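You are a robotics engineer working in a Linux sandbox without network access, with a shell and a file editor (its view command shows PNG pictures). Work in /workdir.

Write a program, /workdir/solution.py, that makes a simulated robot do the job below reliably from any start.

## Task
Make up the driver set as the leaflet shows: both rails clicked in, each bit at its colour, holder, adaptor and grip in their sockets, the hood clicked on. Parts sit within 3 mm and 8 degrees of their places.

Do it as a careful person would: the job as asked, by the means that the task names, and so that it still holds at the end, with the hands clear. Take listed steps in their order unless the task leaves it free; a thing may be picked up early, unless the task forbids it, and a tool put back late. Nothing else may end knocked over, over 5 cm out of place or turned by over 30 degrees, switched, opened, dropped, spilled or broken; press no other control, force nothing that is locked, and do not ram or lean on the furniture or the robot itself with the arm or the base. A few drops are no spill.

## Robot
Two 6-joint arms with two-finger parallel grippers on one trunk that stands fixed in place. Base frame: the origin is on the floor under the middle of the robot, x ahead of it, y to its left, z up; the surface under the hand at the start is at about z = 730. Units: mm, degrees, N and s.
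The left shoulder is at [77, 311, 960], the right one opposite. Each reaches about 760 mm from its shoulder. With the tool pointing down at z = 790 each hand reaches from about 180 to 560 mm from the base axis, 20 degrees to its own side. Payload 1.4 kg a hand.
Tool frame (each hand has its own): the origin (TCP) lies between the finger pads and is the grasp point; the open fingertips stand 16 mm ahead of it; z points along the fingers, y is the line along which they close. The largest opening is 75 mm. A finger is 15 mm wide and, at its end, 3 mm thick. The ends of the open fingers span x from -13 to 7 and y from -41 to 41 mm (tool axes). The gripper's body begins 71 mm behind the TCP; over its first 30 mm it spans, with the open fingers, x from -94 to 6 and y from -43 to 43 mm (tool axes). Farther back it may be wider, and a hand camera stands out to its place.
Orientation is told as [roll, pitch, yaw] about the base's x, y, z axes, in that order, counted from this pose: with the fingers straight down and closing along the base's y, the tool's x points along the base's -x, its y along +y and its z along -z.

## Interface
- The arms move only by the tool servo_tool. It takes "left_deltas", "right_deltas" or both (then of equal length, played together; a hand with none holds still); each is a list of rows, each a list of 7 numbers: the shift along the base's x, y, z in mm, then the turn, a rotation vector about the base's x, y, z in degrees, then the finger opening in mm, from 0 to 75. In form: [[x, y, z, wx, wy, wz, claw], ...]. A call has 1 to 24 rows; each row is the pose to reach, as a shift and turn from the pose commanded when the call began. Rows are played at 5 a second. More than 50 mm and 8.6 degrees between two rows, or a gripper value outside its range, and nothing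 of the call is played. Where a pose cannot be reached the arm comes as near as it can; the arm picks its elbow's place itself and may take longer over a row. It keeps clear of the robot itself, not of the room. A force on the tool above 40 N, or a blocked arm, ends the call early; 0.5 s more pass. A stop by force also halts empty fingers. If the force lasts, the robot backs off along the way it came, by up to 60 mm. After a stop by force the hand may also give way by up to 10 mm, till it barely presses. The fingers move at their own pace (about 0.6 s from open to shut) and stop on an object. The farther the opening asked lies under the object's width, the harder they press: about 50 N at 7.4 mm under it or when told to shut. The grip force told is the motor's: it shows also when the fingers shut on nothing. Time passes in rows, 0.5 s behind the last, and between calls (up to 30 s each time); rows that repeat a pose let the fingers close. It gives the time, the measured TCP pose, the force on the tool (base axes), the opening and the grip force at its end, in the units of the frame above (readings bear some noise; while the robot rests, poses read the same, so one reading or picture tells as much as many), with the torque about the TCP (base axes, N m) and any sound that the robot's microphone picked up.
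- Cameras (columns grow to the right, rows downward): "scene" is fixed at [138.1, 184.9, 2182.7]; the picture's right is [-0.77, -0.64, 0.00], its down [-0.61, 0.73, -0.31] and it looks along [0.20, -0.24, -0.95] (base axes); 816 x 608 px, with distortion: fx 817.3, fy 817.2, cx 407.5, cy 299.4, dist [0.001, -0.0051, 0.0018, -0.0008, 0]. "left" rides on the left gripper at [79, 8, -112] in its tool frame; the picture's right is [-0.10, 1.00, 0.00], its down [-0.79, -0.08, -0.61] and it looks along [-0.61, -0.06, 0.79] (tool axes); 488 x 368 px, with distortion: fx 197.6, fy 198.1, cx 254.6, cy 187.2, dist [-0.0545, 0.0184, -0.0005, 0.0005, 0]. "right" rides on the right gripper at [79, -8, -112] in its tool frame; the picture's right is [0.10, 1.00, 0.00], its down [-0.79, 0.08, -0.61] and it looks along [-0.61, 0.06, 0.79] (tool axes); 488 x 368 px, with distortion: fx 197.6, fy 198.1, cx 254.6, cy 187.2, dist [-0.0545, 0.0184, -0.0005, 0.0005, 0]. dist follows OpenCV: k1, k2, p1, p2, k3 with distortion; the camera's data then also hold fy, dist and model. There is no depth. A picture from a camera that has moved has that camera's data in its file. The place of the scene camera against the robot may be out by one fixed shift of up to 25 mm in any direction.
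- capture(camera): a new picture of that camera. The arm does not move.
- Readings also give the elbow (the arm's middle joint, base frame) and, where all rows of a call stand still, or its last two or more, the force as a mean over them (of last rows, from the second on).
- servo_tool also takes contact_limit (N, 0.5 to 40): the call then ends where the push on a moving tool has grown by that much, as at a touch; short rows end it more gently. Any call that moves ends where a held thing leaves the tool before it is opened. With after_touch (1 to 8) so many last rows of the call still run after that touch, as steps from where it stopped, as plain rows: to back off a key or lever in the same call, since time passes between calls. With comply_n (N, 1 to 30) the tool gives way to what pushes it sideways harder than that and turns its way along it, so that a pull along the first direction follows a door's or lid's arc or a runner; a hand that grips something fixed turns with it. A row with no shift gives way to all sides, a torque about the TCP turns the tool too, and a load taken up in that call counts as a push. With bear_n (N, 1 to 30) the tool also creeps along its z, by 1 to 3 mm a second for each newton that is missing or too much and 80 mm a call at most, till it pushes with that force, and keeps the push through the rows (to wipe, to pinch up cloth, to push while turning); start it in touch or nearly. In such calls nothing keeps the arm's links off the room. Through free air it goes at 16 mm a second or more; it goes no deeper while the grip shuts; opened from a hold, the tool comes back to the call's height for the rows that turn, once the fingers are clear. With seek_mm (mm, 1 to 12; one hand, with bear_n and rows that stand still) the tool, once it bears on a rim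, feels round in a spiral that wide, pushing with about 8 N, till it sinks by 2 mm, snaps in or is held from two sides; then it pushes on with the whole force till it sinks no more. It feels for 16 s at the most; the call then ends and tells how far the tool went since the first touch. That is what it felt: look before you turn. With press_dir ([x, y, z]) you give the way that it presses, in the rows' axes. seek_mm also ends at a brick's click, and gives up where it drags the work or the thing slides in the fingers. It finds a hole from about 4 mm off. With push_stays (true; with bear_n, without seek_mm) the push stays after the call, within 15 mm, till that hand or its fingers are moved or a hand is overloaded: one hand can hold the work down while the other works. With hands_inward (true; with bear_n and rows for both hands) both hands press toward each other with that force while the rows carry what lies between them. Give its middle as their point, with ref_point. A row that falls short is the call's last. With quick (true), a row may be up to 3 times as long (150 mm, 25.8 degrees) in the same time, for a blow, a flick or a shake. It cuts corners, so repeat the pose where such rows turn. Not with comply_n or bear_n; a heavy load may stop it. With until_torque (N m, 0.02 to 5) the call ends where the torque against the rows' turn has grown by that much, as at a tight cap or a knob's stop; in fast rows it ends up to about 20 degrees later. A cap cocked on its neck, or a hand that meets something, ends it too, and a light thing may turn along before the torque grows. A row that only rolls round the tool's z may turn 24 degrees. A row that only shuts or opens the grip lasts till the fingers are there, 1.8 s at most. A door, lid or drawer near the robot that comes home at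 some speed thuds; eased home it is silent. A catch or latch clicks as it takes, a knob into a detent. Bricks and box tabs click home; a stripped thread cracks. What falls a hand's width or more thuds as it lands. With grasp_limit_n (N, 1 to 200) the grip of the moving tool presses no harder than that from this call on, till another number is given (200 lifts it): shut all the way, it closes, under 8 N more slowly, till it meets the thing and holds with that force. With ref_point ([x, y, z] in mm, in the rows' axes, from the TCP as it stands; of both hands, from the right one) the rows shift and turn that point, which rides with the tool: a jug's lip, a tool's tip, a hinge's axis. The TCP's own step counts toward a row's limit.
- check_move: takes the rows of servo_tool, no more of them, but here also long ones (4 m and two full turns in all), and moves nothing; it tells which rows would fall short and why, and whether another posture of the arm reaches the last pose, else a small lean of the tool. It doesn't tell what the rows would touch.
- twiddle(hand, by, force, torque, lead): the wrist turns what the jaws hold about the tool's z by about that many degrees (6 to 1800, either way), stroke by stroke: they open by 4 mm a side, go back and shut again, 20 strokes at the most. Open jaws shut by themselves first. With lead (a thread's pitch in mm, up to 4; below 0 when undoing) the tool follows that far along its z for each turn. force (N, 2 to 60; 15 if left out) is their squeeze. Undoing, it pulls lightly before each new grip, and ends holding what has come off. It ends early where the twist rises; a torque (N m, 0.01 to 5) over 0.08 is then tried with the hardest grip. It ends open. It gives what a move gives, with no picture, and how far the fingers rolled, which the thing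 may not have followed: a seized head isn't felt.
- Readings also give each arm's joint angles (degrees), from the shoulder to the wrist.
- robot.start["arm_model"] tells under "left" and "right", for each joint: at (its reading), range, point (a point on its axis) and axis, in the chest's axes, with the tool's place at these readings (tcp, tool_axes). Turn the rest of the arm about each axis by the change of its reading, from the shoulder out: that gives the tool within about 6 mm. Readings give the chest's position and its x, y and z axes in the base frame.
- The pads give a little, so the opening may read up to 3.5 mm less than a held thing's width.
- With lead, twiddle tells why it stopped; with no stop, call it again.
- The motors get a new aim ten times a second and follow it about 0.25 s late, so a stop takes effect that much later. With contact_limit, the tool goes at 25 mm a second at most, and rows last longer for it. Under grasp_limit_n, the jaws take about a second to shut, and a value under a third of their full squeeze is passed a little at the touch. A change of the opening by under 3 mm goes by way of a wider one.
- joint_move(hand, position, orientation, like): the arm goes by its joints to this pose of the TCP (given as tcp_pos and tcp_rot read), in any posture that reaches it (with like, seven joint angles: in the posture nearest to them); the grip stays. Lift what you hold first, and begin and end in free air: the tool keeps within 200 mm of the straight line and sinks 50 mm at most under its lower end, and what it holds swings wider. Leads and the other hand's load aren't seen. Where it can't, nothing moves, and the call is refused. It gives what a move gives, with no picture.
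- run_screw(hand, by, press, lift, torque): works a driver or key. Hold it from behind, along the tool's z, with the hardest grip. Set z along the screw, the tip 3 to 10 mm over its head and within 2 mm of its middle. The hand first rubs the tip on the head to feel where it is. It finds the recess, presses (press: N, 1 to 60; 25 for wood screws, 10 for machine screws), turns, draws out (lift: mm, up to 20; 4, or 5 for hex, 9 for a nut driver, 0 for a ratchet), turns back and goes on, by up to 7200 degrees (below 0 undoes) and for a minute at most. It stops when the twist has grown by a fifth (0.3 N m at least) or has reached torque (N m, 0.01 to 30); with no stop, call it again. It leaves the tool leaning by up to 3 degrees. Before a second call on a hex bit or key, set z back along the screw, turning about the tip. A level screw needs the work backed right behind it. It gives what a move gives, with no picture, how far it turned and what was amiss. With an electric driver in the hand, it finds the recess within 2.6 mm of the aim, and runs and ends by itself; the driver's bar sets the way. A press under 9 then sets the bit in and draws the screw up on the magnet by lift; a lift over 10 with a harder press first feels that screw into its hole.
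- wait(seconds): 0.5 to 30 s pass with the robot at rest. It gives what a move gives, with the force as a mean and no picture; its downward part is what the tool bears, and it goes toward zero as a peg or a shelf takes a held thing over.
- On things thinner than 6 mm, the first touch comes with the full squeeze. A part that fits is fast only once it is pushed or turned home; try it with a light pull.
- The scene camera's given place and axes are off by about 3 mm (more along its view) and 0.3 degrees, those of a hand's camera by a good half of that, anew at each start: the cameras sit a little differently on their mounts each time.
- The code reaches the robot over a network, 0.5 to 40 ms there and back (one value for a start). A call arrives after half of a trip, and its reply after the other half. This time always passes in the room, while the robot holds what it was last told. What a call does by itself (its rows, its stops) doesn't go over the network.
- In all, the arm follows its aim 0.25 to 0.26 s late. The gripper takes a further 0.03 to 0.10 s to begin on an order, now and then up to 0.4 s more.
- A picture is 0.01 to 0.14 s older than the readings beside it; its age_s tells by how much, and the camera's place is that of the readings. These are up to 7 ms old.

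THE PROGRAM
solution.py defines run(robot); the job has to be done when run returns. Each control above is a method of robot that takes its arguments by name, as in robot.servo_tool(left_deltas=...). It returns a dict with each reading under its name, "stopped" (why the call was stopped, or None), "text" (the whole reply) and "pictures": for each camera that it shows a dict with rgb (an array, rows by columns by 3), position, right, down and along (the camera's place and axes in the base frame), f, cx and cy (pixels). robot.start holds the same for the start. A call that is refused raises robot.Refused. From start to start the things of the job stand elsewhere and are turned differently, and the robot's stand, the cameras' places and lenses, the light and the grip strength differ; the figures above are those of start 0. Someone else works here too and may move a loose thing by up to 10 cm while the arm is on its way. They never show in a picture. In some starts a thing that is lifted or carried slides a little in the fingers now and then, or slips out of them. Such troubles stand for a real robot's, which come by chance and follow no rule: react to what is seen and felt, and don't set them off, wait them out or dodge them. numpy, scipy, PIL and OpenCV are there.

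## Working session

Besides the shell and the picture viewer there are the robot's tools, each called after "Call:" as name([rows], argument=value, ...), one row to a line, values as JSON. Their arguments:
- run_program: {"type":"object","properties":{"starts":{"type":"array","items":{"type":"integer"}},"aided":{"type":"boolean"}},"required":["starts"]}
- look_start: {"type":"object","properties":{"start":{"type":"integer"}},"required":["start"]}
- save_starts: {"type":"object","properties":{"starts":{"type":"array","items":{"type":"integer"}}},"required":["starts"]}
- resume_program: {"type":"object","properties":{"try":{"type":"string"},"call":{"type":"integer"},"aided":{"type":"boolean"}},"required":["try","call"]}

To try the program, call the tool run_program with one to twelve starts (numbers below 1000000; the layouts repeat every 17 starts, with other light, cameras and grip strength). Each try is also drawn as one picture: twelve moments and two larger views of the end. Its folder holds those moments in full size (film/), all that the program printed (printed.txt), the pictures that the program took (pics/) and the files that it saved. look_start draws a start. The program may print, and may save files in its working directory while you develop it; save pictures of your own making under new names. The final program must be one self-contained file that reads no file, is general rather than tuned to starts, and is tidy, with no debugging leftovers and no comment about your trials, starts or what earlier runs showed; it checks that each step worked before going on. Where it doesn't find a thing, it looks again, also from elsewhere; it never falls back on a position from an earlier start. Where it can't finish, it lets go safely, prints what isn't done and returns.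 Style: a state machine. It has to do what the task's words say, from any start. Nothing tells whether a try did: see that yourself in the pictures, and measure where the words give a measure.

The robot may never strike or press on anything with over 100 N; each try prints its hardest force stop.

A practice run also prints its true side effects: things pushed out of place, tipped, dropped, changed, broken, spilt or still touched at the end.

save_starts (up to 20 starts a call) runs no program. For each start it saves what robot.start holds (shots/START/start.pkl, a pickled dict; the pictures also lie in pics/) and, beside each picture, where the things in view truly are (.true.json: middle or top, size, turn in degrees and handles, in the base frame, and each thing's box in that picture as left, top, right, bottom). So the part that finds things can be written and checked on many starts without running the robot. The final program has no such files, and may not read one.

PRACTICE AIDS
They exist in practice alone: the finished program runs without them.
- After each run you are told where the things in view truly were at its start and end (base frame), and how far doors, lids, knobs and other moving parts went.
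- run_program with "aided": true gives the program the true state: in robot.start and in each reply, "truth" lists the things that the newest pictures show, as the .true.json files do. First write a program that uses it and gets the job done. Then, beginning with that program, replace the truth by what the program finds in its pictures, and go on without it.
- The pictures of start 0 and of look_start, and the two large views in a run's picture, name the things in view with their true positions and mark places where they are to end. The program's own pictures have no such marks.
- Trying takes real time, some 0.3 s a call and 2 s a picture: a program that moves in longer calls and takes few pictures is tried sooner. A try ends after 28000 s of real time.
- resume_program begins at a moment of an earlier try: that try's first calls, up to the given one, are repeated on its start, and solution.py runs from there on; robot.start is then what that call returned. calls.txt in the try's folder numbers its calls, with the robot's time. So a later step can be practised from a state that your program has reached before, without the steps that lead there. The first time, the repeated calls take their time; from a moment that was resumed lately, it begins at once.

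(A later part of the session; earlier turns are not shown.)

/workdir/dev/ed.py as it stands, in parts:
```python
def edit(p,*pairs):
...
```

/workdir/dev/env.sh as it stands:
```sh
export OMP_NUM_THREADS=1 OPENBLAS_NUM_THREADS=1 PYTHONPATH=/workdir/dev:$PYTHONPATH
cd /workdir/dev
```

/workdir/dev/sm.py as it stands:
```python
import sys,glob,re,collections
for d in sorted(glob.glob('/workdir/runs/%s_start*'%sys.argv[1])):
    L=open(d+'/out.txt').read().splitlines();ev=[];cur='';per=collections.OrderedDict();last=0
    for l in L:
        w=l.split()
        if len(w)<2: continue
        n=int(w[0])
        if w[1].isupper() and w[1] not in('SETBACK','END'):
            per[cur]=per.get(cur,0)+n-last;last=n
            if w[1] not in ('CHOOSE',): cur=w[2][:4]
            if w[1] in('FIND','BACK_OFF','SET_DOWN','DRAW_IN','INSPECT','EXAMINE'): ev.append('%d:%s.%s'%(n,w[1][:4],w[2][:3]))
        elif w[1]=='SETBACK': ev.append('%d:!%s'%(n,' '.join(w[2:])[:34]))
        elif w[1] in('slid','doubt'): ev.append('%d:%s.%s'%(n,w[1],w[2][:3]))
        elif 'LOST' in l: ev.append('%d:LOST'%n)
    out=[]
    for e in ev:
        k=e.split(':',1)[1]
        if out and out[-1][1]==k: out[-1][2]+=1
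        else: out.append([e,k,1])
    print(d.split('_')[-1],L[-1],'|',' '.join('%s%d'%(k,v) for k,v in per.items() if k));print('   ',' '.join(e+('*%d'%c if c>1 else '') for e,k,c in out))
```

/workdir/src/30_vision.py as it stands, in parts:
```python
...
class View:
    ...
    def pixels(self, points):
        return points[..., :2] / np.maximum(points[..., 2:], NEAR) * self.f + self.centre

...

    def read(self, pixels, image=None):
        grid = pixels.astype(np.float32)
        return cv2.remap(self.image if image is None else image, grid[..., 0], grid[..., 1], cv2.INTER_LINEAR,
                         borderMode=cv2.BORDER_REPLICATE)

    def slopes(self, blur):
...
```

```bash
cd /workdir; grep -n "\.read(" src/*.py; cat build.py; cat src/90_job.py
```

```text
src/30_vision.py:175:        colour = view.read(self.pixels[:, None] + line[:, None] * self.across[:, None])
src/36_finder.py:29:    return np.median(view.read(grid)[wood], axis=0) / WOOD if wood.sum() > 30 else np.ones(3)
src/36_finder.py:38:    shown, own, behind = (tones(colours[mine]) for colours in (view.read(grid) / gain, own, view.cast(bodies, grid)[0]))
src/60_bench.py:254:                steps = np.diff(np.log(view.read(pixels).mean(2) + 10)) * (1, -1, 1, -1, 1, -1)
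import glob,sys
text=''.join(open(f).read() for f in sorted(glob.glob('/workdir/src/*.py')))
if 'final' in sys.argv: text=''.join(l for l in text.splitlines(True) if not l.rstrip().endswith('#D'))
open('/workdir/solution.py','w').write(text);compile(text,'solution.py','exec');print(len(text.splitlines()),'lines')


# ---------------------------------------------------------------------------------------------
# The job, as a state machine: each state is the method of its name, which returns the next state.
# ---------------------------------------------------------------------------------------------

class State(enum.Enum):
    LOCATE = "find the board"
    CHOOSE = "take up the next part"
    SURVEY = "look over the bench"
    FIND = "search for a part"
    EXAMINE = "tell which way up a rail lies"
    APPROACH = "go over the part"
    DRAW_IN = "draw a far part nearer"
    GRASP = "take the part"
    CARRY = "bring it over its place"
    LINE_UP = "set its foot in the rim"
    SLIP_IN = "let a round part into its hole"
    SQUARE_UP = "turn a six-sided foot square"
    CLICK_IN = "press a rail or the hood home"
    BACK_OFF = "lift a part that did not go in"
    SET_DOWN = "put it down to take it anew"
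    LET_GO = "open the jaws and check"
    RECOVER = "get clear after a setback"
    INSPECT = "check all seats"
    FINISH = "park the hands"
    DONE = "return"


# Points on the board to look at: at first, where that shows least, and in a search of the whole table.
SURVEY = [(10, 230), (140, 80), (140, -100), (-20, -140), (110, -290), (-60, -320)]
OUTSKIRTS = [(200, 0), (30, -380)]
TOUR = [(x, y) for x in (-140, 30, 200) for y in range(-420, 421, 140)]

# Where a part that misses its place is aimed in turn: along the pads and across them.
PROBES = [(0.3, 0), (1.6, 0), (-1.1, 0), (0.3, 0), (0.3, 1.2), (0.3, -1.2), (3, 0), (-2.6, 0)]

GRASP_WEIGHTS = np.diag([0.7, 0.7, 0.7, 0.25, 0.25, 0.15])      # how much each kind of error matters
PAD_GIVE = 1.45                             # by how much less than its width the jaws read a slim round part
HOVER = 3.0                                 # over a rim, while lining up
PRESENT, SEATED = 0.9, 2.8                  # how plainly a part has to show in its seat, and how near to it
MOST_TRIES, MOST_STATES = 24, 900           # for one part and for the job, before giving up
GRACE = 20                                  # states for putting a part down and getting clear after that


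class Job:
    def __init__(self, robot):
        self.robot, self.bench = robot, Bench()
        self.hands = Hands(robot, self.bench)
        self.parts, self.hood = self.bench.parts, self.bench.parts[-1]
        self.part = self.arm = self.grasp_row = self.stroke = self.way = None
        self.final = self.inspected = self.in_seat = False
        self.probe = self.states = 0
        self.sights = collections.deque()   # what is still to be looked at: point, height, roll

    def run(self):
        state, grace = State.LOCATE, GRACE
        while state is not State.DONE and grace > 0:
            self.states += 1
            grace -= self.giving_up
            log(state.name, self.part and self.part.name, self.arm and self.arm.side)  #D
            try:
                state = getattr(self, state.name.lower())()
            except ValueError: import traceback; log("SETBACK CRASH", traceback.format_exc()); state = State.RECOVER  #D
            except Setback as trouble: log("SETBACK", trouble); state = State.RECOVER  #D
            except self.robot.Refused as trouble: log("SETBACK refused", trouble); state = State.RECOVER  #D
            except (Setback, self.robot.Refused, ValueError):       # the last: a fit that had nothing to go by
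                state = State.RECOVER
            if halt(): break  #D
        undone = [part.name for part in self.parts if not part.seated]
        print("Not in place: " + ", ".join(undone) if undone else "The set is made up.")

    @property
    def giving_up(self):
        return self.states > MOST_STATES or any(part.tries > MOST_TRIES and not part.seated for part in self.parts)

    def planner(self):
        return Planner(self.bench, self.hands.arms, self.part)

    def locate(self):
        """Finds the board from afar, by whichever camera shows it."""
        for camera in ("scene", "left", "right") * 2:
            if self.bench.locate(View(self.robot.capture(camera=camera)["pictures"][camera])):
                self.sights.extend((self.bench.on_board(x, y), 105, 0) for x, y in SURVEY)
                return State.CHOOSE
        return State.DONE

    def choose(self):
        """Takes up the next part in the leaflet's order, once it is known where everything is."""
        self.parts[:] = [part for part in self.parts if part.seated or part.tries <= MOST_TRIES - 2 or not VAR.get('drops') or log("SKIP", part.name)]  #D
        waiting = [part for part in self.parts if not part.seated]
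        if not waiting or self.giving_up:
            return State.FINISH
        if self.sights:
            return State.SURVEY
        lost = [part for part in waiting if not part.found and not part.searches]
        self.part = self.bench.sought = (lost + waiting)[0]
        if not self.part.found:
            return State.FIND
        if isinstance(self.part, Rail) and self.part.unread:
            return State.EXAMINE
        return State.INSPECT if self.part is self.hood and not self.inspected else State.APPROACH

    def survey(self):
        """Looks at the next stretch of the bench from near by."""
        self.hands.look_at(*self.sights.popleft())
        if self.part is not None and self.part.found:
            self.sights.clear()
            self.part.searches = 0
        return State.CHOOSE

    def find(self):
        """Plans a search for the part: where it was last, around there, and then all over the table."""
        part, bench = self.part, self.bench
        last = part.lost_at if part.frame is None else part.centre
        if last is None:
            first = part.holes[::3] if part.racked else OUTSKIRTS[::1 if isinstance(part, Rail) else -1]
            points = [bench.on_board(x, y) for x, y in first + SURVEY]
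        else:
            points = [np.r_[last[:2], bench.top] + turn(EZ * 90 * k) @ (55, 55, 0) * (k > 0) for k in range(5)]
        points += sorted((bench.on_board(x, y) for x, y in TOUR), key=lambda point: length(point - points[0]))
        height, roll = ((100, 15), (95, -65), (125, -20), (95, 65))[part.finds % 4]
        self.sights.extend((point, height, roll) for point in points)
        part.tries += 1 + 4 * (part.searches > 0)
        part.searches, part.finds = part.searches + 1, part.finds + 1
        return State.SURVEY

    def examine(self):
        """Looks at a rail whose holes have not shown from several sides, to tell which way up it lies."""
        rail = self.part
        for roll in (0, 65, -65):
            if rail.found and rail.unread:
                self.hands.look_at(rail.centre, 90, roll, 60)
        return State.APPROACH if rail.found else State.CHOOSE

    def approach(self):
        """Brings a hand over the part and makes sure that it is still there and can be taken as planned."""
        part = self.part
        part.tries += 1
        planner = self.planner()
        self.stroke = planner.stroke()
        if self.stroke is not None:
            return State.DRAW_IN
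        choice = planner.pick()
        if choice is None:
            part.found = False
            return State.CHOOSE
        self.arm, self.grasp_row = choice
        tool, width, _, self.final, _ = self.grasp_row
        planned = part.frame
        log("  pick", self.arm.side, describe(part.frame @ tool), self.final, self.arm.solve(part.frame @ tool)[1])  #D
        self.hands.travel(self.arm, opened(planned @ tool, PICK_GAP), width + 2 * PICK_GAP)
        self.bench.look(self.arm)
        if not part.found or length(step_between(planned, part.frame)) > 14:
            return State.CHOOSE
        lifted = shifted(part.frame, EZ)[None]
        free = np.isfinite(self.planner().costs(self.arm, lifted, Grasps([self.grasp_row]), PICK_GAP)).all()
        return State.GRASP if free else State.CHOOSE

    def draw_in(self):
        """Draws a part that lies far off nearer, with the shut fingers hooked behind it."""
        self.arm, tool, shift = self.stroke
        arm, part, planned = self.arm, self.part, self.part.frame
        log("  stroke", arm.side, describe(part.frame @ tool), shift, arm.solve(part.frame @ tool)[1])  #D

        def goal():
            return shifted(part.frame @ tool, (HOOK + 4) * EZ)

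        self.hands.travel(arm, goal(), 0)
        self.bench.look(arm)
        if part.found and length(step_between(planned, part.frame)) < 14:
            part.strokes += 1
            self.hands.descend(arm, goal())
            self.hands.align(arm, goal, np.zeros(3), GRASP_WEIGHTS, 0.7, 2)
            end = shifted(part.frame @ tool, shift - EZ * length(shift) / 12)      # a hand that draws back rises
            arm.move([part.frame @ tool, end], CREEPING)
            log("  drawn", step_between(end, arm.true))  #D
            part.rivals = [(frame, False, 0) for frame in (shifted(part.frame, shift), part.frame)]
            part.frame = part.rivals[0][0]
            self.hands.rise(arm)
            self.bench.look(arm)
        return State.CHOOSE

    def grasp(self):
        """Shuts the jaws on the part and lifts it."""
        arm, part, (tool, width, *_) = self.arm, self.part, self.grasp_row
        part.misses.append((arm.side, tool))

        def goal(back=0.0):
            ready = opened(part.frame @ tool, PICK_GAP)
            return shifted(ready, back * upward(ready))

        points = hand_at(goal()[None], [arm.claw])[0]
        on_floor = (points[:, 2] - self.bench.ground.under(points)).min() < 1.5
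        stand_off = RUN_IN * abs(goal()[2, 1]) * on_floor       # sloping jaws come to the floor short of the part
        self.hands.descend(arm, goal(stand_off))
        if self.hands.align(arm, lambda: goal(stand_off), np.zeros(3), GRASP_WEIGHTS, 0.5, 3) > 3:
            raise Setback("the hand did not get to the part")
        closing = step_between(goal(), part.frame @ tool)
        if on_floor:
            self.hands.feel_floor(arm, goal()[:3, 3] - 0.6 * closing[:3] * (1, 1, 0))
        if length(closing) > 2:
            arm.press(arm.true[:3, 3], closing, FLOOR_PUSH * on_floor, width)
        arm.set_claw(0)
        if on_floor:
            off, along = arm.true[:3, 3] - (part.frame @ tool)[:3, 3], unit(np.cross(arm.true[:3, 1], EZ))
            part.frame = shifted(part.frame, off - along * (along @ off))
        self.check_kind()
        held = inverse(arm.true) @ part.frame
        by_edges = arm.opening > part.width + 0.6
        part.frame = part.anchor = shifted(held, -EY * carry(held, part.middle)) if by_edges else part.squared(held)
        part.set_held(True)
        part.askew, arm.load, self.probe = False, part, 0
        log("  shut", arm.opening, part.frame[:3, 3])  #D
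        self.check_load()
        self.hands.rise(arm)
        self.check_load()
        self.bench.look(arm)
        log("  lifted", arm.opening)  #D
        part.misses.pop()
        return State.CARRY

    def check_kind(self):
        """Tells from the width between the jaws whether they have the part, and which way round."""
        arm, part = self.arm, self.part
        if isinstance(part, Rail):
            if arm.opening > part.width:
                raise Setback("the jaws hold the rail by its edges")
            part.turn_right(lambda frame: abs(part.breadth(inverse(arm.true) @ frame) - arm.opening - 1) < 1)
        elif part.lead_in and 0.5 < abs(arm.opening + PAD_GIVE - part.width) < 4 and len(part.refuted) < 4:
            self.bench.refute(part, arm.opening + PAD_GIVE)
            raise Setback("the jaws have something of another width")

    def check_load(self):
        arm, part = self.arm, self.arm.load
        if arm.opening < part.breadth(part.frame) - 6:
            part.lost_at, part.frame, arm.load = arm.true[:3, 3], None, None
            part.found = part.keyed = False
            part.set_held(False)
            raise Setback("the jaws are empty")

    def carry(self):
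        """Takes the part over its seat, or over a place where it can be taken anew."""
        arm, part = self.arm, self.part
        self.way = self.planner().delivery(arm, self.final and not self.giving_up)
        if self.way is None:
            raise Setback("there is no room for the part")
        planned = part.frame
        log("  way", self.way.cost, "seat" if self.way.rest is None else carry(inverse(self.bench.board.frame), self.way.rest[:3, 3]), describe(self.way.release @ inverse(planned)), arm.solve(self.way.release @ inverse(planned))[1])  #D
        self.hands.travel(arm, self.way.release @ inverse(planned))
        self.check_load()
        placed = self.bench.look(arm)
        if length(step_between(planned, part.frame)) > 3.5:
            return State.CARRY
        if self.way.rest is not None:
            return State.SET_DOWN
        if not placed:
            raise Setback("the picture does not show the case")
        self.hands.descend(arm, self.over_rim(HOVER + 1))
        return State.LINE_UP

    def seat(self):
        """Where the held part is aimed: at its seat, or a little beside it once it has missed."""
        along, across = np.multiply(PROBES[self.probe], max(1, self.part.span / 110))
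        heading = turn(EZ * azimuth(self.arm.true[:, 1]))
        return shifted(self.bench.nearest_seat(self.part, self.way.release), heading @ (across, along, 0))

    def to_go(self):
        """The step from where the held part is to its seat."""
        return step_between(self.arm.true @ self.part.frame, self.seat())

    def slant(self):
        """The way up from the seat along the arc on which the shoulder lowers the part, for each mm of height."""
        swing = self.arm.swing(self.seat()[:3, 3])
        return swing / swing[2]

    def over_rim(self, height=HOVER):
        return shifted(self.seat(), EZ * self.part.entry + self.slant() * height) @ inverse(self.part.frame)

    def line_up(self):
        """Brings the part's foot just over the rim of its place and dips it in."""
        arm, part = self.arm, self.part
        weights = np.diag(part.weights)
        weights[:2, 2] = -part.weights[:2] * self.slant()[:2]
        if self.hands.align(arm, self.over_rim, part.frame[:3, 3], weights, 0.22, 3) > 2.5:
            raise Setback("the part did not get over its place")
        arm.heard = ""
        arm.dip(self.seat()[:3, 3], -self.to_go()[2] - part.entry + 2.5)
        log("  dip ->", -self.to_go())  #D
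        return State.SLIP_IN if isinstance(part, Peg) else State.CLICK_IN

    def push(self, down, force, twist=0.0):
        """Pushes the held part down its seat's axis and tells how high over the seat it is then."""
        arm, part, step = self.arm, self.part, self.to_go().clip(-0.8, 0.8)
        step[2], step[5] = -down, step[5] if isinstance(part, Block) else twist
        arm.press((arm.true @ part.frame)[:3, 3], step, force)
        self.check_load()
        self.bench.look(arm, survey=False)
        log("  push", down, force, twist, "->", -self.to_go(), arm.force, arm.heard)  #D
        return -self.to_go()[2]

    def slip_in(self):
        """Lets a round part into its hole; a six-sided foot that sticks at the start is twisted till it drops."""
        part = self.part
        height = self.push(5, 2)
        twists = self.planner().twists(self.arm) if part.lead_in else []
        square = not part.lead_in or (part.keyed and part.tries == 1)
        mouth = part.entry + (0.7 if self.probe else -1)         # at first it has to be plainly in the hole
        while mouth > height > part.entry / 2:
            before, height = height, self.push(min(height, 6), 3)
            while height > max(before - 2.5, part.entry / 2):
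                if not twists:
                    return State.BACK_OFF
                height, square = self.push(2, 3, twists.pop(0)), False
        if height > part.entry / 2:
            return State.BACK_OFF
        for force in (3, 6):
            if height > 1.5:
                height = self.push(height + 0.5, force)
        self.in_seat = True
        return State.LET_GO if square else State.SQUARE_UP

    def square_up(self):
        """Brings a six-sided foot to the middle of its play: it is turned to the end of it, where it slips in
        a light grip, and about half as far back."""
        twists = self.planner().twists(self.arm)[:4]
        ahead = [twist for twist in twists if twist == twists[0]]
        self.arm.relax()
        self.arm.set_claw(0, SLIPPING_SQUEEZE)
        for twist in ahead + [-sum(ahead) * 0.27] * 2:
            self.push(0, 0, twist)
        return State.LET_GO

    def click_in(self):
        """Presses a rail or the hood ever harder till it clicks, rocking it if it doesn't."""
        arm, part = self.arm, self.part
        height = self.push(-self.to_go()[2] + 0.5, 2)
        if height > 3.5 and "snap" not in arm.heard:
            height = self.push(2, 3)
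        for force, along in ((6, 0), (10, 0), (15, 0), (21, 0), (27, 0), (20, 0.15), (20, -0.15), (30, 0)):
            if "snap" in arm.heard or height > 3.5:
                break
            arm.press(carry(arm.true @ part.frame, (along * part.size[0], 0, 0)), np.zeros(6), force)
            log("  press", force, along, arm.force, arm.heard)  #D
        self.in_seat = "snap" in arm.heard
        return State.LET_GO if self.in_seat else State.BACK_OFF

    def back_off(self):
        """Lifts a part that did not go in, to try a little beside. When all of that fails it is taken anew."""
        arm = self.arm
        arm.relax()
        arm.move([shifted(arm.true, EZ * max(self.to_go()[2] + self.part.entry + HOVER + 1, 3))], CREEPING)
        self.check_load()
        self.probe = (self.probe + 1) % len(PROBES)
        if not self.probe:
            self.final = False
            raise Setback("the part does not go in")
        return State.LINE_UP if self.probe % 3 else State.CARRY

    def set_down(self):
        """Stands the part on open ground, from where it is taken anew."""
        arm, part = self.arm, self.part

        def goal():
            return shifted(self.way.release, 1.5 * EZ) @ inverse(part.frame)

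        self.hands.descend(arm, goal())
        self.hands.align(arm, goal, part.frame[:3, 3], np.diag([0.2, 0.2, 0.3, 0.6, 0.6, 0.1]), 0.4, 2)
        low = carry(arm.true @ part.frame, part.shape.cloud)[:, 2].min() - self.bench.ground.under(self.way.rest[:3, 3])
        arm.press(arm.true[:3, 3], (0, 0, -low - 0.5, 0, 0, 0), 1)
        return State.LET_GO

    def let_go(self):
        """Opens the jaws, draws the hand back and looks whether the part has stayed."""
        arm, part = self.arm, self.part
        arm.relax()
        if not self.in_seat:                # pads that spring back from a full squeeze can flick a part over
            arm.set_claw(0, LIGHT_SQUEEZE)
        frame, claw = arm.true @ part.frame, part.breadth(part.frame) + 2 * LEAVE_GAP
        part.seated = part.found = self.in_seat
        part.frame = frame if part.seated else pose(np.r_[frame[:2, 3], self.way.rest[2, 3]], self.way.rest[:3, :3])
        part.set_held(False)
        part.misses, part.rivals, arm.load, self.in_seat = [], [(part.frame, False, 0)], None, False
        if isinstance(part, Rail):
            part.clues = [(frame[:3, 2], 0.5)]
        arm.set_claw(claw)
        if abs(arm.true[2, 1]) > 0.7:       # the lower finger slides out level from under a part that tips
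            arm.move([shifted(arm.true, 14 * unit(upward(arm.true) * (1, 1, 0)))], CREEPING)
        self.hands.rise(arm)
        if self.bench.look(arm) and part.seated and isinstance(part, Peg):
            for told in self.bench.check_seats(arm, [part]).values():
                if told[0] < PRESENT or length(told[1:]) > SEATED:
                    return State.INSPECT
        return State.CHOOSE

    def recover(self):
        """Gets the hands back into free air after a setback, and finds out whether the part is still held."""
        if self.part is not None and not self.sights:
            self.part.tries += 1
        for arm in self.hands.arms:
            if arm.adrift:
                arm.reset_aim(shifted(arm.true, 3 * EZ))
            if arm.load is not None:
                arm.set_claw(0)
                self.check_load()
            elif not arm.parked and self.part is not None:
                arm.set_claw(max(arm.claw, self.part.width + 2 * LEAVE_GAP))
            self.hands.rise(arm)
        if self.arm is None or self.arm.load is None:
            return State.INSPECT if isinstance(self.part, Peg) and self.part.frame is None else State.CHOOSE
        self.final = self.final and self.part.tries % 4 != 0
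        self.bench.look(self.arm)
        return State.CARRY

    def inspect(self):
        """Looks the set over from three places. What is missing or stands proud has to be done again; a part that
        has slipped may have fallen into its seat."""
        pegs = [part for part in self.parts if isinstance(part, Peg)]
        verdicts = collections.defaultdict(list)
        for y in (60, 0, -60):
            arm = self.hands.look_at(self.bench.on_board(0, y), 95)
            expected = [peg for peg in pegs if peg.seated or (peg is self.part and not peg.found)]
            for part, told in self.bench.check_seats(arm, expected).items() if arm else []:
                verdicts[part].append(told)
        for part, told in verdicts.items():
            shows, *off = np.mean(sorted(told, key=lambda values: values[0])[-2:], axis=0)      # the two plainest
            if shows > PRESENT:
                part.frame, part.found = shifted(self.bench.seat_of(part), off), True
            elif part.seated:
                part.found = False
            part.seated = shows > PRESENT and length(off) < SEATED
        self.inspected = all(part.seated for part in pegs)
        return State.CHOOSE

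    def finish(self):
        """Leaves both hands empty and clear of the bench."""
        for arm in self.hands.arms:
            self.hands.park(arm)
        return State.DONE


def run(robot):
    robot = wrap(robot)  #D
    Job(robot).run()
    finish()  #D
def describe(T): return "l%d t%d" % (np.degrees(np.arctan2(-T[2, 0], -T[2, 2])), np.degrees(np.arcsin(T[2, 1])))  #D
```

```bash
. /workdir/dev/env.sh; python3 - <<'E'
from ed import edit
edit('30_vision.py',('''    def read(self, pixels, image=None):
        grid = pixels.astype(np.float32)
        return cv2.remap(self.image if image is None else image, grid[..., 0], grid[..., 1], cv2.INTER_LINEAR,
                         borderMode=cv2.BORDER_REPLICATE)
''','''    def read(self, pixels):
        grid = pixels.astype(np.float32)
        return cv2.remap(self.image, grid[..., 0], grid[..., 1], cv2.INTER_LINEAR, borderMode=cv2.BORDER_REPLICATE)
'''))
E
cd /workdir; python3 build.py
```

```text
2564 lines
```

Call:
run_program(starts=[136,137,138,139,140,141,142,143,144,145], aided=true)

```text
start 136: the program ran to its end; ended at 947 s after 607 calls; force stops 0; side effects: none; picture: runs/038_start136/film.png
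truly, at the start (base frame, mm): red collar bit middle [560.0, 130.0, 765.0], turned -90.0 degrees; orange collar bit middle [500.0, 90.0, 765.0], turned -90.0 degrees; yellow collar bit middle [560.0, 50.0, 765.0], turned -90.0 degrees; green collar bit middle [500.0, 170.0, 765.0], turned -90.0 degrees; blue collar bit middle [500.0, 50.0, 765.0], turned -90.0 degrees; purple collar bit middle [560.0, 90.0, 765.0], turned -90.0 degrees; pink collar bit middle [500.0, 130.0, 765.0], turned -90.0 degrees; white collar bit middle [560.0, 170.0, 765.0], turned -90.0 degrees; silver bit holder middle [485.0, -365.0, 767.0], turned -90.0 degrees; gold socket adaptor middle [499.0, -265.0, 762.0], turned 141.0 degrees; stubby grip middle [502.0, -405.0, 765.0], turned -43.0 degrees; bit rail middle [679.0, -61.0, 747.0], turned 165.0 degrees; bit rail middle [694.0, -204.0, 747.0], turned 148.0 degrees; clear hood middle [657.0, -386.0, 770.0], turned -97.0 degrees; blue plug middle [508.0, 572.0, 736.0], turned -90.0 degrees
truly, at the end (base frame, mm): red collar bit middle [526.0, -51.0, 773.0], turned -148.0 degrees; orange collar bit middle [526.0, -73.0, 773.0], turned -90.0 degrees; yellow collar bit middle [526.0, -95.0, 773.0], turned -30.0 degrees; green collar bit middle [526.0, -117.0, 773.0], turned -151.0 degrees; blue collar bit middle [526.0, -145.0, 773.0], turned -88.0 degrees; purple collar bit middle [526.0, -167.0, 773.0], turned -31.0 degrees; pink collar bit middle [526.0, -189.0, 773.0], turned -29.0 degrees; white collar bit middle [526.0, -211.0, 773.0], turned -150.0 degrees; silver bit holder middle [502.0, -70.0, 773.0], turned -91.0 degrees; gold socket adaptor middle [502.0, -131.0, 768.0], turned -149.0 degrees; stubby grip middle [502.0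, -191.0, 771.0], turned 8.0 degrees; bit rail middle [526.0, -84.0, 753.0], turned -90.0 degrees; bit rail middle [526.0, -178.0, 753.0], turned -90.0 degrees; clear hood middle [514.0, -131.0, 776.0], turned 90.0 degrees; blue plug middle [508.0, 572.0, 736.0], turned -90.0 degrees; driver case middle [519.0, -131.0, 749.0], turned -90.0 degrees
The set is made up.

start 137: the program ran to its end; ended at 1648 s after 1120 calls; force stops 0; side effects: none; picture: runs/038_start137/film.png
truly, at the start (base frame, mm): red collar bit middle [510.0, 180.0, 765.0], turned -90.0 degrees; orange collar bit middle [450.0, 140.0, 765.0], turned -90.0 degrees; yellow collar bit middle [510.0, 100.0, 765.0], turned -90.0 degrees; green collar bit middle [450.0, 220.0, 765.0], turned -90.0 degrees; blue collar bit middle [450.0, 100.0, 765.0], turned -90.0 degrees; purple collar bit middle [510.0, 140.0, 765.0], turned -90.0 degrees; pink collar bit middle [450.0, 180.0, 765.0], turned -90.0 degrees; white collar bit middle [510.0, 220.0, 765.0], turned -90.0 degrees; silver bit holder middle [435.0, -315.0, 767.0], turned -90.0 degrees; gold socket adaptor middle [356.0, -278.0, 752.0], turned -84.0 degrees; stubby grip middle [412.0, -364.0, 765.0], turned 132.0 degrees; bit rail middle [645.0, -58.0, 747.0], turned 115.0 degrees; bit rail middle [594.0, -197.0, 747.0], turned 99.0 degrees; clear hood middle [530.0, -335.0, 770.0], turned -90.0 degrees; driver case middle [470.0, -80.0, 749.0], turned -90.0 degrees; driver set board middle [510.0, -80.0, 742.0], turned -90.0 degrees
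truly, at the end (base frame, mm): red collar bit middle [476.0, 0.0, 773.0], turned 150.0 degrees; orange collar bit middle [477.0, -22.0, 773.0], turned -92.0 degrees; yellow collar bit middle [476.0, -44.0, 773.0], turned -92.0 degrees; green collar bit middle [476.0, -66.0, 773.0], turned -90.0 degrees; blue collar bit middle [476.0, -95.0, 773.0], turned -29.0 degrees; purple collar bit middle [476.0, -117.0, 773.0], turned -29.0 degrees; pink collar bit middle [476.0, -139.0, 773.0], turned -90.0 degrees; white collar bit middle [477.0, -160.0, 773.0], turned -148.0 degrees; silver bit holder middle [453.0, -20.0, 773.0], turned 150.0 degrees; gold socket adaptor middle [452.0, -80.0, 768.0], turned -89.0 degrees; stubby grip middle [453.0, -140.0, 771.0], turned -163.0 degrees; bit rail middle [477.0, -34.0, 753.0], turned 90.0 degrees; bit rail middle [476.0, -128.0, 753.0], turned -90.0 degrees; clear hood middle [464.0, -80.0, 776.0], turned -90.0 degrees; blue plug middle [458.0, 622.0, 736.0], turned -90.0 degrees; slip printer middle [625.0, 690.0, 794.0], turned -90.0 degrees
The set is made up.

start 138: the program ran to its end; ended at 908 s after 576 calls; force stops 0; side effects: none; picture: runs/038_start138/film.png
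truly, at the start (base frame, mm): red collar bit middle [560.0, 230.0, 765.0], turned -90.0 degrees; orange collar bit middle [500.0, 190.0, 765.0], turned -90.0 degrees; yellow collar bit middle [560.0, 150.0, 765.0], turned -90.0 degrees; green collar bit middle [500.0, 270.0, 765.0], turned -90.0 degrees; blue collar bit middle [500.0, 150.0, 765.0], turned -90.0 degrees; purple collar bit middle [560.0, 190.0, 765.0], turned -90.0 degrees; pink collar bit middle [500.0, 230.0, 765.0], turned -90.0 degrees; white collar bit middle [560.0, 270.0, 765.0], turned -90.0 degrees; silver bit holder middle [485.0, -265.0, 767.0], turned -90.0 degrees; gold socket adaptor middle [411.0, -137.0, 752.0], turned 133.0 degrees; stubby grip middle [401.0, -331.0, 755.0], turned -176.0 degrees; bit rail middle [663.0, 7.0, 747.0], turned -8.0 degrees; bit rail middle [622.0, -50.0, 747.0], turned -19.0 degrees; clear hood middle [561.0, -298.0, 770.0], turned -73.0 degrees; driver case middle [520.0, -30.0, 749.0], turned -90.0 degrees
truly, at the end (base frame, mm): red collar bit middle [526.0, 50.0, 773.0], turned -91.0 degrees; orange collar bit middle [526.0, 28.0, 773.0], turned -90.0 degrees; yellow collar bit middle [526.0, 6.0, 773.0], turned -90.0 degrees; green collar bit middle [526.0, -16.0, 773.0], turned -152.0 degrees; blue collar bit middle [526.0, -45.0, 773.0], turned -149.0 degrees; purple collar bit middle [526.0, -66.0, 773.0], turned -29.0 degrees; pink collar bit middle [526.0, -89.0, 773.0], turned 90.0 degrees; white collar bit middle [526.0, -110.0, 773.0], turned -151.0 degrees; silver bit holder middle [502.0, 29.0, 773.0], turned -31.0 degrees; gold socket adaptor middle [502.0, -30.0, 768.0], turned -148.0 degrees; stubby grip middle [502.0, -91.0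, 771.0], turned -144.0 degrees; bit rail middle [526.0, -77.0, 753.0], turned -90.0 degrees; bit rail middle [526.0, 17.0, 753.0], turned 90.0 degrees; clear hood middle [514.0, -30.0, 776.0], turned 90.0 degrees; blue plug middle [508.0, 672.0, 736.0], turned -90.0 degrees
The set is made up.

start 139: the program ran to its end; ended at 684 s after 475 calls; force stops 0; side effects: none; picture: runs/038_start139/film.png
truly, at the start (base frame, mm): red collar bit middle [510.0, 130.0, 765.0], turned -90.0 degrees; orange collar bit middle [450.0, 90.0, 765.0], turned -90.0 degrees; yellow collar bit middle [510.0, 50.0, 765.0], turned -90.0 degrees; green collar bit middle [450.0, 170.0, 765.0], turned -90.0 degrees; blue collar bit middle [450.0, 50.0, 765.0], turned -90.0 degrees; purple collar bit middle [510.0, 90.0, 765.0], turned -90.0 degrees; pink collar bit middle [450.0, 130.0, 765.0], turned -90.0 degrees; white collar bit middle [510.0, 170.0, 765.0], turned -90.0 degrees; silver bit holder middle [435.0, -365.0, 767.0], turned -90.0 degrees; gold socket adaptor middle [400.0, -343.0, 762.0], turned 88.0 degrees; stubby grip middle [394.0, -467.0, 765.0], turned 48.0 degrees; bit rail middle [573.0, -48.0, 747.0], turned -105.0 degrees; bit rail middle [627.0, -194.0, 747.0], turned -168.0 degrees; clear hood middle [578.0, -400.0, 770.0], turned 150.0 degrees; driver case middle [470.0, -130.0, 749.0], turned -90.0 degrees; driver set board middle [510.0, -130.0, 742.0], turned -90.0 degrees
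truly, at the end (base frame, mm): red collar bit middle [476.0, -50.0, 773.0], turned 149.0 degrees; orange collar bit middle [476.0, -72.0, 773.0], turned -91.0 degrees; yellow collar bit middle [476.0, -94.0, 773.0], turned -29.0 degrees; green collar bit middle [477.0, -116.0, 773.0], turned -31.0 degrees; blue collar bit middle [476.0, -144.0, 773.0], turned -29.0 degrees; purple collar bit middle [476.0, -166.0, 773.0], turned -29.0 degrees; pink collar bit middle [476.0, -188.0, 773.0], turned -30.0 degrees; white collar bit middle [476.0, -210.0, 773.0], turned -90.0 degrees; silver bit holder middle [453.0, -70.0, 773.0], turned -29.0 degrees; gold socket adaptor middle [452.0, -130.0, 768.0], turned -148.0 degrees; stubby grip middle [453.0, -190.0, 771.0], turned 158.0 degrees; bit rail middle [476.0, -177.0, 753.0], turned -90.0 degrees; bit rail middle [477.0, -83.0, 753.0], turned -90.0 degrees; clear hood middle [465.0, -130.0, 776.0], turned -90.0 degrees; blue plug middle [458.0, 572.0, 736.0], turned -90.0 degrees; driver case middle [470.0, -130.0, 749.0], turned -90.0 degrees
The set is made up.

start 140: the program ran to its end; ended at 694 s after 479 calls; force stops 0; side effects: none; picture: runs/038_start140/film.png
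truly, at the start (base frame, mm): red collar bit middle [510.0, 180.0, 765.0], turned -90.0 degrees; orange collar bit middle [450.0, 140.0, 765.0], turned -90.0 degrees; yellow collar bit middle [510.0, 100.0, 765.0], turned -90.0 degrees; green collar bit middle [450.0, 220.0, 765.0], turned -90.0 degrees; blue collar bit middle [450.0, 100.0, 765.0], turned -90.0 degrees; purple collar bit middle [510.0, 140.0, 765.0], turned -90.0 degrees; pink collar bit middle [450.0, 180.0, 765.0], turned -90.0 degrees; white collar bit middle [510.0, 220.0, 765.0], turned -90.0 degrees; silver bit holder middle [435.0, -315.0, 767.0], turned -90.0 degrees; gold socket adaptor middle [405.0, -264.0, 762.0], turned -170.0 degrees; stubby grip middle [365.0, -507.0, 740.0], turned 1.0 degrees; bit rail middle [570.0, -20.0, 747.0], turned -90.0 degrees; bit rail middle [639.0, -223.0, 747.0], turned 40.0 degrees; clear hood middle [503.0, -445.0, 770.0], turned 83.0 degrees; driver case middle [470.0, -80.0, 749.0], turned -90.0 degrees; driver set board middle [510.0, -80.0, 742.0], turned -90.0 degrees
truly, at the end (base frame, mm): red collar bit middle [476.0, 0.0, 773.0], turned 152.0 degrees; orange collar bit middle [476.0, -22.0, 773.0], turned -91.0 degrees; yellow collar bit middle [476.0, -44.0, 773.0], turned -91.0 degrees; green collar bit middle [476.0, -66.0, 773.0], turned -90.0 degrees; blue collar bit middle [476.0, -94.0, 773.0], turned -90.0 degrees; purple collar bit middle [476.0, -116.0, 773.0], turned -29.0 degrees; pink collar bit middle [476.0, -138.0, 773.0], turned -30.0 degrees; white collar bit middle [476.0, -160.0, 773.0], turned -150.0 degrees; silver bit holder middle [452.0, -20.0, 773.0], turned -91.0 degrees; gold socket adaptor middle [452.0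, -80.0, 768.0], turned 151.0 degrees; stubby grip middle [454.0, -140.0, 771.0], turned 26.0 degrees; bit rail middle [476.0, -33.0, 753.0], turned -90.0 degrees; bit rail middle [476.0, -127.0, 753.0], turned 90.0 degrees; clear hood middle [464.0, -80.0, 776.0], turned -90.0 degrees; blue plug middle [458.0, 622.0, 736.0], turned -90.0 degrees; driver case middle [469.0, -80.0, 749.0], turned -90.0 degrees
The set is made up.

start 141: the program ran to its end; ended at 797 s after 549 calls; force stops 0; side effects: none; picture: runs/038_start141/film.png
truly, at the start (base frame, mm): red collar bit middle [560.0, 180.0, 765.0], turned -90.0 degrees; orange collar bit middle [500.0, 140.0, 765.0], turned -90.0 degrees; yellow collar bit middle [560.0, 100.0, 765.0], turned -90.0 degrees; green collar bit middle [500.0, 220.0, 765.0], turned -90.0 degrees; blue collar bit middle [500.0, 100.0, 765.0], turned -90.0 degrees; purple collar bit middle [560.0, 140.0, 765.0], turned -90.0 degrees; pink collar bit middle [500.0, 180.0, 765.0], turned -90.0 degrees; white collar bit middle [560.0, 220.0, 765.0], turned -90.0 degrees; silver bit holder middle [485.0, -315.0, 767.0], turned -90.0 degrees; gold socket adaptor middle [386.0, -280.0, 752.0], turned 68.0 degrees; stubby grip middle [440.0, -424.0, 765.0], turned -9.0 degrees; bit rail middle [674.0, -15.0, 747.0], turned 30.0 degrees; bit rail middle [667.0, -236.0, 747.0], turned -88.0 degrees; clear hood middle [576.0, -318.0, 770.0], turned -105.0 degrees; driver case middle [520.0, -80.0, 749.0], turned -90.0 degrees; driver set board middle [560.0, -80.0, 742.0], turned -90.0 degrees
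truly, at the end (base frame, mm): red collar bit middle [526.0, 0.0, 773.0], turned -152.0 degrees; orange collar bit middle [526.0, -23.0, 773.0], turned -90.0 degrees; yellow collar bit middle [526.0, -45.0, 773.0], turned -90.0 degrees; green collar bit middle [526.0, -66.0, 773.0], turned -148.0 degrees; blue collar bit middle [526.0, -94.0, 773.0], turned -146.0 degrees; purple collar bit middle [526.0, -116.0, 773.0], turned -90.0 degrees; pink collar bit middle [526.0, -138.0, 773.0], turned -151.0 degrees; white collar bit middle [526.0, -160.0, 773.0], turned -150.0 degrees; silver bit holder middle [502.0, -20.0, 773.0], turned -148.0 degrees; gold socket adaptor middle [502.0, -80.0, 768.0], turned 89.0 degrees; stubby grip middle [503.0, -140.0, 771.0], turned 19.0 degrees; bit rail middle [526.0, -33.0, 753.0], turned 90.0 degrees; bit rail middle [526.0, -127.0, 753.0], turned 90.0 degrees; clear hood middle [514.0, -80.0, 776.0], turned -90.0 degrees; blue plug middle [508.0, 622.0, 736.0], turned -90.0 degrees
The set is made up.

start 142: the program ran to its end; ended at 692 s after 496 calls; force stops 0; side effects: none; picture: runs/038_start142/film.png
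truly, at the start (base frame, mm): red collar bit middle [510.0, 130.0, 765.0], turned -90.0 degrees; orange collar bit middle [450.0, 90.0, 765.0], turned -90.0 degrees; yellow collar bit middle [510.0, 50.0, 765.0], turned -90.0 degrees; green collar bit middle [450.0, 170.0, 765.0], turned -90.0 degrees; blue collar bit middle [450.0, 50.0, 765.0], turned -90.0 degrees; purple collar bit middle [510.0, 90.0, 765.0], turned -90.0 degrees; pink collar bit middle [450.0, 130.0, 765.0], turned -90.0 degrees; white collar bit middle [510.0, 170.0, 765.0], turned -90.0 degrees; silver bit holder middle [435.0, -365.0, 767.0], turned -90.0 degrees; gold socket adaptor middle [375.0, -226.0, 762.0], turned -145.0 degrees; stubby grip middle [476.0, -443.0, 765.0], turned 98.0 degrees; bit rail middle [599.0, 26.0, 747.0], turned 125.0 degrees; bit rail middle [596.0, -180.0, 747.0], turned 165.0 degrees; clear hood middle [530.0, -385.0, 770.0], turned -90.0 degrees; driver case middle [470.0, -130.0, 749.0], turned -90.0 degrees; blue plug middle [458.0, 572.0, 736.0], turned -90.0 degrees
truly, at the end (base frame, mm): red collar bit middle [476.0, -50.0, 773.0], turned 148.0 degrees; orange collar bit middle [476.0, -72.0, 773.0], turned -88.0 degrees; yellow collar bit middle [476.0, -94.0, 773.0], turned -30.0 degrees; green collar bit middle [476.0, -116.0, 773.0], turned -150.0 degrees; blue collar bit middle [476.0, -144.0, 773.0], turned -29.0 degrees; purple collar bit middle [476.0, -166.0, 773.0], turned -30.0 degrees; pink collar bit middle [476.0, -188.0, 773.0], turned -30.0 degrees; white collar bit middle [476.0, -210.0, 773.0], turned -89.0 degrees; silver bit holder middle [452.0, -70.0, 773.0], turned -150.0 degrees; gold socket adaptor middle [452.0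, -130.0, 768.0], turned 150.0 degrees; stubby grip middle [452.0, -190.0, 771.0], turned 67.0 degrees; bit rail middle [476.0, -83.0, 753.0], turned 90.0 degrees; bit rail middle [476.0, -177.0, 753.0], turned -90.0 degrees; clear hood middle [464.0, -130.0, 776.0], turned 90.0 degrees; blue plug middle [458.0, 572.0, 736.0], turned -90.0 degrees; driver case middle [469.0, -130.0, 749.0], turned -90.0 degrees
The set is made up.

start 143: the program ran to its end; ended at 813 s after 534 calls; force stops 0; side effects: none; picture: runs/038_start143/film.png
truly, at the start (base frame, mm): red collar bit middle [510.0, 280.0, 765.0], turned -90.0 degrees; orange collar bit middle [450.0, 240.0, 765.0], turned -90.0 degrees; yellow collar bit middle [510.0, 200.0, 765.0], turned -90.0 degrees; green collar bit middle [450.0, 320.0, 765.0], turned -90.0 degrees; blue collar bit middle [450.0, 200.0, 765.0], turned -90.0 degrees; purple collar bit middle [510.0, 240.0, 765.0], turned -90.0 degrees; pink collar bit middle [450.0, 280.0, 765.0], turned -90.0 degrees; white collar bit middle [510.0, 320.0, 765.0], turned -90.0 degrees; silver bit holder middle [435.0, -215.0, 767.0], turned -90.0 degrees; gold socket adaptor middle [413.0, -173.0, 762.0], turned -117.0 degrees; stubby grip middle [437.0, -410.0, 740.0], turned -2.0 degrees; bit rail middle [644.0, 75.0, 747.0], turned 66.0 degrees; bit rail middle [620.0, -106.0, 747.0], turned 58.0 degrees; clear hood middle [587.0, -283.0, 770.0], turned -46.0 degrees; slip printer middle [625.0, 790.0, 794.0], turned -90.0 degrees
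truly, at the end (base frame, mm): red collar bit middle [476.0, 100.0, 773.0], turned 90.0 degrees; orange collar bit middle [477.0, 78.0, 773.0], turned 90.0 degrees; yellow collar bit middle [477.0, 56.0, 773.0], turned 150.0 degrees; green collar bit middle [477.0, 34.0, 773.0], turned -90.0 degrees; blue collar bit middle [476.0, 6.0, 773.0], turned 31.0 degrees; purple collar bit middle [477.0, -16.0, 773.0], turned 150.0 degrees; pink collar bit middle [476.0, -37.0, 773.0], turned 150.0 degrees; white collar bit middle [476.0, -59.0, 773.0], turned 149.0 degrees; silver bit holder middle [452.0, 80.0, 773.0], turned -151.0 degrees; gold socket adaptor middle [453.0, 20.0, 768.0], turned -31.0 degrees; stubby grip middle [453.0, -40.0, 771.0], turned -83.0 degrees; bit rail middle [476.0, 67.0, 753.0], turned 90.0 degrees; bit rail middle [476.0, -27.0, 753.0], turned 90.0 degrees; clear hood middle [464.0, 20.0, 776.0], turned 90.0 degrees
The set is made up.

start 144: the program ran to its end; ended at 824 s after 541 calls; force stops 0; side effects: none; picture: runs/038_start144/film.png
truly, at the start (base frame, mm): red collar bit middle [510.0, 180.0, 765.0], turned -90.0 degrees; orange collar bit middle [450.0, 140.0, 765.0], turned -90.0 degrees; yellow collar bit middle [510.0, 100.0, 765.0], turned -90.0 degrees; green collar bit middle [450.0, 220.0, 765.0], turned -90.0 degrees; blue collar bit middle [450.0, 100.0, 765.0], turned -90.0 degrees; purple collar bit middle [510.0, 140.0, 765.0], turned -90.0 degrees; pink collar bit middle [450.0, 180.0, 765.0], turned -90.0 degrees; white collar bit middle [510.0, 220.0, 765.0], turned -90.0 degrees; silver bit holder middle [435.0, -315.0, 767.0], turned -90.0 degrees; gold socket adaptor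 middle [457.0, -231.0, 762.0], turned -36.0 degrees; stubby grip middle [379.0, -408.0, 765.0], turned 50.0 degrees; bit rail middle [673.0, -21.0, 738.0], turned -92.0 degrees; bit rail middle [605.0, -118.0, 747.0], turned -56.0 degrees; clear hood middle [530.0, -335.0, 770.0], turned -90.0 degrees; driver case middle [470.0, -80.0, 749.0], turned -90.0 degrees; driver set board middle [510.0, -80.0, 742.0], turned -90.0 degrees
truly, at the end (base frame, mm): red collar bit middle [476.0, -1.0, 773.0], turned 150.0 degrees; orange collar bit middle [476.0, -23.0, 773.0], turned -89.0 degrees; yellow collar bit middle [476.0, -45.0, 773.0], turned -90.0 degrees; green collar bit middle [476.0, -67.0, 773.0], turned -151.0 degrees; blue collar bit middle [476.0, -95.0, 773.0], turned -29.0 degrees; purple collar bit middle [476.0, -117.0, 773.0], turned -28.0 degrees; pink collar bit middle [476.0, -139.0, 773.0], turned -90.0 degrees; white collar bit middle [476.0, -161.0, 773.0], turned -149.0 degrees; silver bit holder middle [452.0, -21.0, 773.0], turned -30.0 degrees; gold socket adaptor middle [452.0, -81.0, 768.0], turned 32.0 degrees; stubby grip middle [453.0, -141.0, 771.0], turned 138.0 degrees; bit rail middle [476.0, -128.0, 753.0], turned -90.0 degrees; bit rail middle [476.0, -34.0, 753.0], turned 90.0 degrees; clear hood middle [464.0, -81.0, 776.0], turned 90.0 degrees; blue plug middle [458.0, 622.0, 736.0], turned -90.0 degrees
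The set is made up.

start 145: the program ran to its end; ended at 659 s after 446 calls; force stops 0; side effects: none; picture: runs/038_start145/film.png
truly, at the start (base frame, mm): red collar bit middle [510.0, 230.0, 765.0], turned -90.0 degrees; orange collar bit middle [450.0, 190.0, 765.0], turned -90.0 degrees; yellow collar bit middle [510.0, 150.0, 765.0], turned -90.0 degrees; green collar bit middle [450.0, 270.0, 765.0], turned -90.0 degrees; blue collar bit middle [450.0, 150.0, 765.0], turned -90.0 degrees; purple collar bit middle [510.0, 190.0, 765.0], turned -90.0 degrees; pink collar bit middle [450.0, 230.0, 765.0], turned -90.0 degrees; white collar bit middle [510.0, 270.0, 765.0], turned -90.0 degrees; silver bit holder middle [435.0, -265.0, 767.0], turned -90.0 degrees; gold socket adaptor middle [414.0, -235.0, 762.0], turned 89.0 degrees; stubby grip middle [468.0, -409.0, 765.0], turned -9.0 degrees; bit rail middle [614.0, 68.0, 747.0], turned 159.0 degrees; bit rail middle [618.0, -46.0, 747.0], turned 7.0 degrees; clear hood middle [559.0, -312.0, 770.0], turned -70.0 degrees; driver case middle [470.0, -30.0, 749.0], turned -90.0 degrees; driver set board middle [510.0, -30.0, 742.0], turned -90.0 degrees
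truly, at the end (base frame, mm): red collar bit middle [476.0, 50.0, 773.0], turned 90.0 degrees; orange collar bit middle [476.0, 28.0, 773.0], turned -90.0 degrees; yellow collar bit middle [476.0, 6.0, 773.0], turned -91.0 degrees; green collar bit middle [476.0, -16.0, 773.0], turned -91.0 degrees; blue collar bit middle [476.0, -44.0, 773.0], turned -150.0 degrees; purple collar bit middle [476.0, -66.0, 773.0], turned 149.0 degrees; pink collar bit middle [476.0, -88.0, 773.0], turned -90.0 degrees; white collar bit middle [476.0, -110.0, 773.0], turned -150.0 degrees; silver bit holder middle [452.0, 30.0, 773.0], turned -29.0 degrees; gold socket adaptor middle [452.0, -30.0, 768.0], turned 151.0 degrees; stubby grip middle [452.0, -90.0, 771.0], turned 62.0 degrees; bit rail middle [476.0, -77.0, 753.0], turned 90.0 degrees; bit rail middle [476.0, 17.0, 753.0], turned 90.0 degrees; clear hood middle [464.0, -30.0, 776.0], turned 90.0 degrees
The set is made up.
```

```bash
. /workdir/dev/env.sh; python3 sm.py 038 | cut -c1-420
```

```text
start136 607 END cpu 104 real 1703 | None23 rail102 red38 oran29 yell22 gree29 blue31 purp27 pink26 whit131 hold28 adap37 grip24 hood58
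    25:doubt.rai 37:SET_.rai 48:doubt.rai 70:FIND.rai*2 76:doubt.rai 90:SET_.rai 102:doubt.rai 285:slid.pur 340:SET_.whi*2 379:FIND.whi 401:SET_.whi 547:INSP.hoo 553:DRAW.hoo 555:doubt.hoo 562:LOST 564:doubt.hoo 564:DRAW.hoo 567:doubt.hoo 574:LOST 577:doubt.hoo*2 588:slid.hoo
start137 1120 END cpu 118 real 3200 | None23 rail130 red26 oran32 yell29 gree33 blue36 purp49 pink233 whit37 hold91 adap262 grip95 hood42
    27:doubt.rai 46:SET_.rai 57:doubt.rai*2 108:slid.rai*2 108:SET_.rai 118:doubt.rai 165:slid.red 335:BACK.pur 386:BACK.pin*5 646:BACK.hol*2 735:!the jaws are empty 737:INSP.ada 743:FIND.ada 760:SET_.ada 791:BACK.ada*2 909:INSP.ada 915:FIND.ada 947:BACK.ada 1002:BACK.gri*5 1076:INSP.hoo 1082:doubt.hoo*2
start138 576 END cpu 93 real 1609 | None23 grip50 rail81 red28 oran26 yell31 gree26 blue41 purp36 pink66 whit44 hold33 adap48 hood41
    23:FIND.gri 43:doubt.rai*2 86:SET_.rai 100:doubt.rai 132:slid.red 243:slid.blu 319:slid.pin 322:SET_.pin 412:INSP.whi 533:INSP.hoo 541:doubt.hoo*2
start139 475 END cpu 67 real 1141 | None23 rail77 red30 oran26 yell26 gree28 blue28 purp23 pink22 whit36 hold28 adap62 grip29 hood35
    25:doubt.rai*2 63:SET_.rai 75:doubt.rai 191:slid.gre 246:slid.pur 438:INSP.hoo 446:doubt.hoo
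start140 479 END cpu 74 real 1128 | None23 hood38 rail55 red31 oran31 yell25 gree23 blue29 purp30 pink33 whit27 hold23 adap56 grip53
    23:FIND.hoo 28:doubt.rai*2 65:slid.rai 235:slid.pur 417:slid.gri 435:INSP.gri 444:doubt.hoo
start141 549 END cpu 83 real 1319 | None23 adap62 rail99 red31 oran33 yell42 gree34 blue34 purp25 pink26 whit34 hold43 grip28 hood33
    23:FIND.ada 43:doubt.rai 48:!the jaws are empty 50:FIND.rai 55:doubt.rai*2 98:slid.rai*2 102:SET_.rai 116:doubt.rai 255:slid.gre 391:INSP.whi 407:slid.hol 420:BACK.hol 514:INSP.hoo 520:doubt.hoo*2
start142 496 END cpu 59 real 1110 | None23 rail86 red32 oran27 yell32 gree35 blue32 purp36 pink22 whit35 hold25 adap42 grip27 hood40
    27:doubt.rai 36:SET_.rai 51:doubt.rai*2 94:slid.rai 119:slid.red 250:slid.blu 454:INSP.hoo 462:doubt.hoo
start143 534 END cpu 84 real 1369 | None23 rail99 red30 oran27 yell27 gree27 blue27 purp30 pink31 whit29 hold30 adap47 grip55 hood50
    25:doubt.rai 42:slid.rai 42:SET_.rai 53:doubt.rai*2 89:SET_.rai 100:doubt.rai 107:slid.rai 363:slid.hol 392:slid.ada 444:SET_.gri 482:INSP.hoo 492:doubt.hoo
start144 541 END cpu 103 real 1403 | None23 rail156 red27 oran23 yell24 gree36 blue28 purp31 pink25 whit41 hold29 adap41 grip25 hood30
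    23:FIND.rai 27:doubt.rai 45:SET_.rai 56:doubt.rai*2 105:slid.rai 108:SET_.rai 127:doubt.rai 136:SET_.rai 153:doubt.rai 220:slid.ora 269:slid.gre*2 407:INSP.whi 509:INSP.hoo 515:doubt.hoo*2
start145 446 END cpu 63 real 1091 | None23 grip41 rail58 red28 oran21 yell29 gree22 blue25 purp28 pink30 whit28 hold29 adap41 hood41
    23:FIND.gri 37:doubt.ada 43:doubt.rai*2 112:slid.red 372:slid.ada 403:INSP.hoo 411:doubt.hoo 417:slid.hoo*2
```

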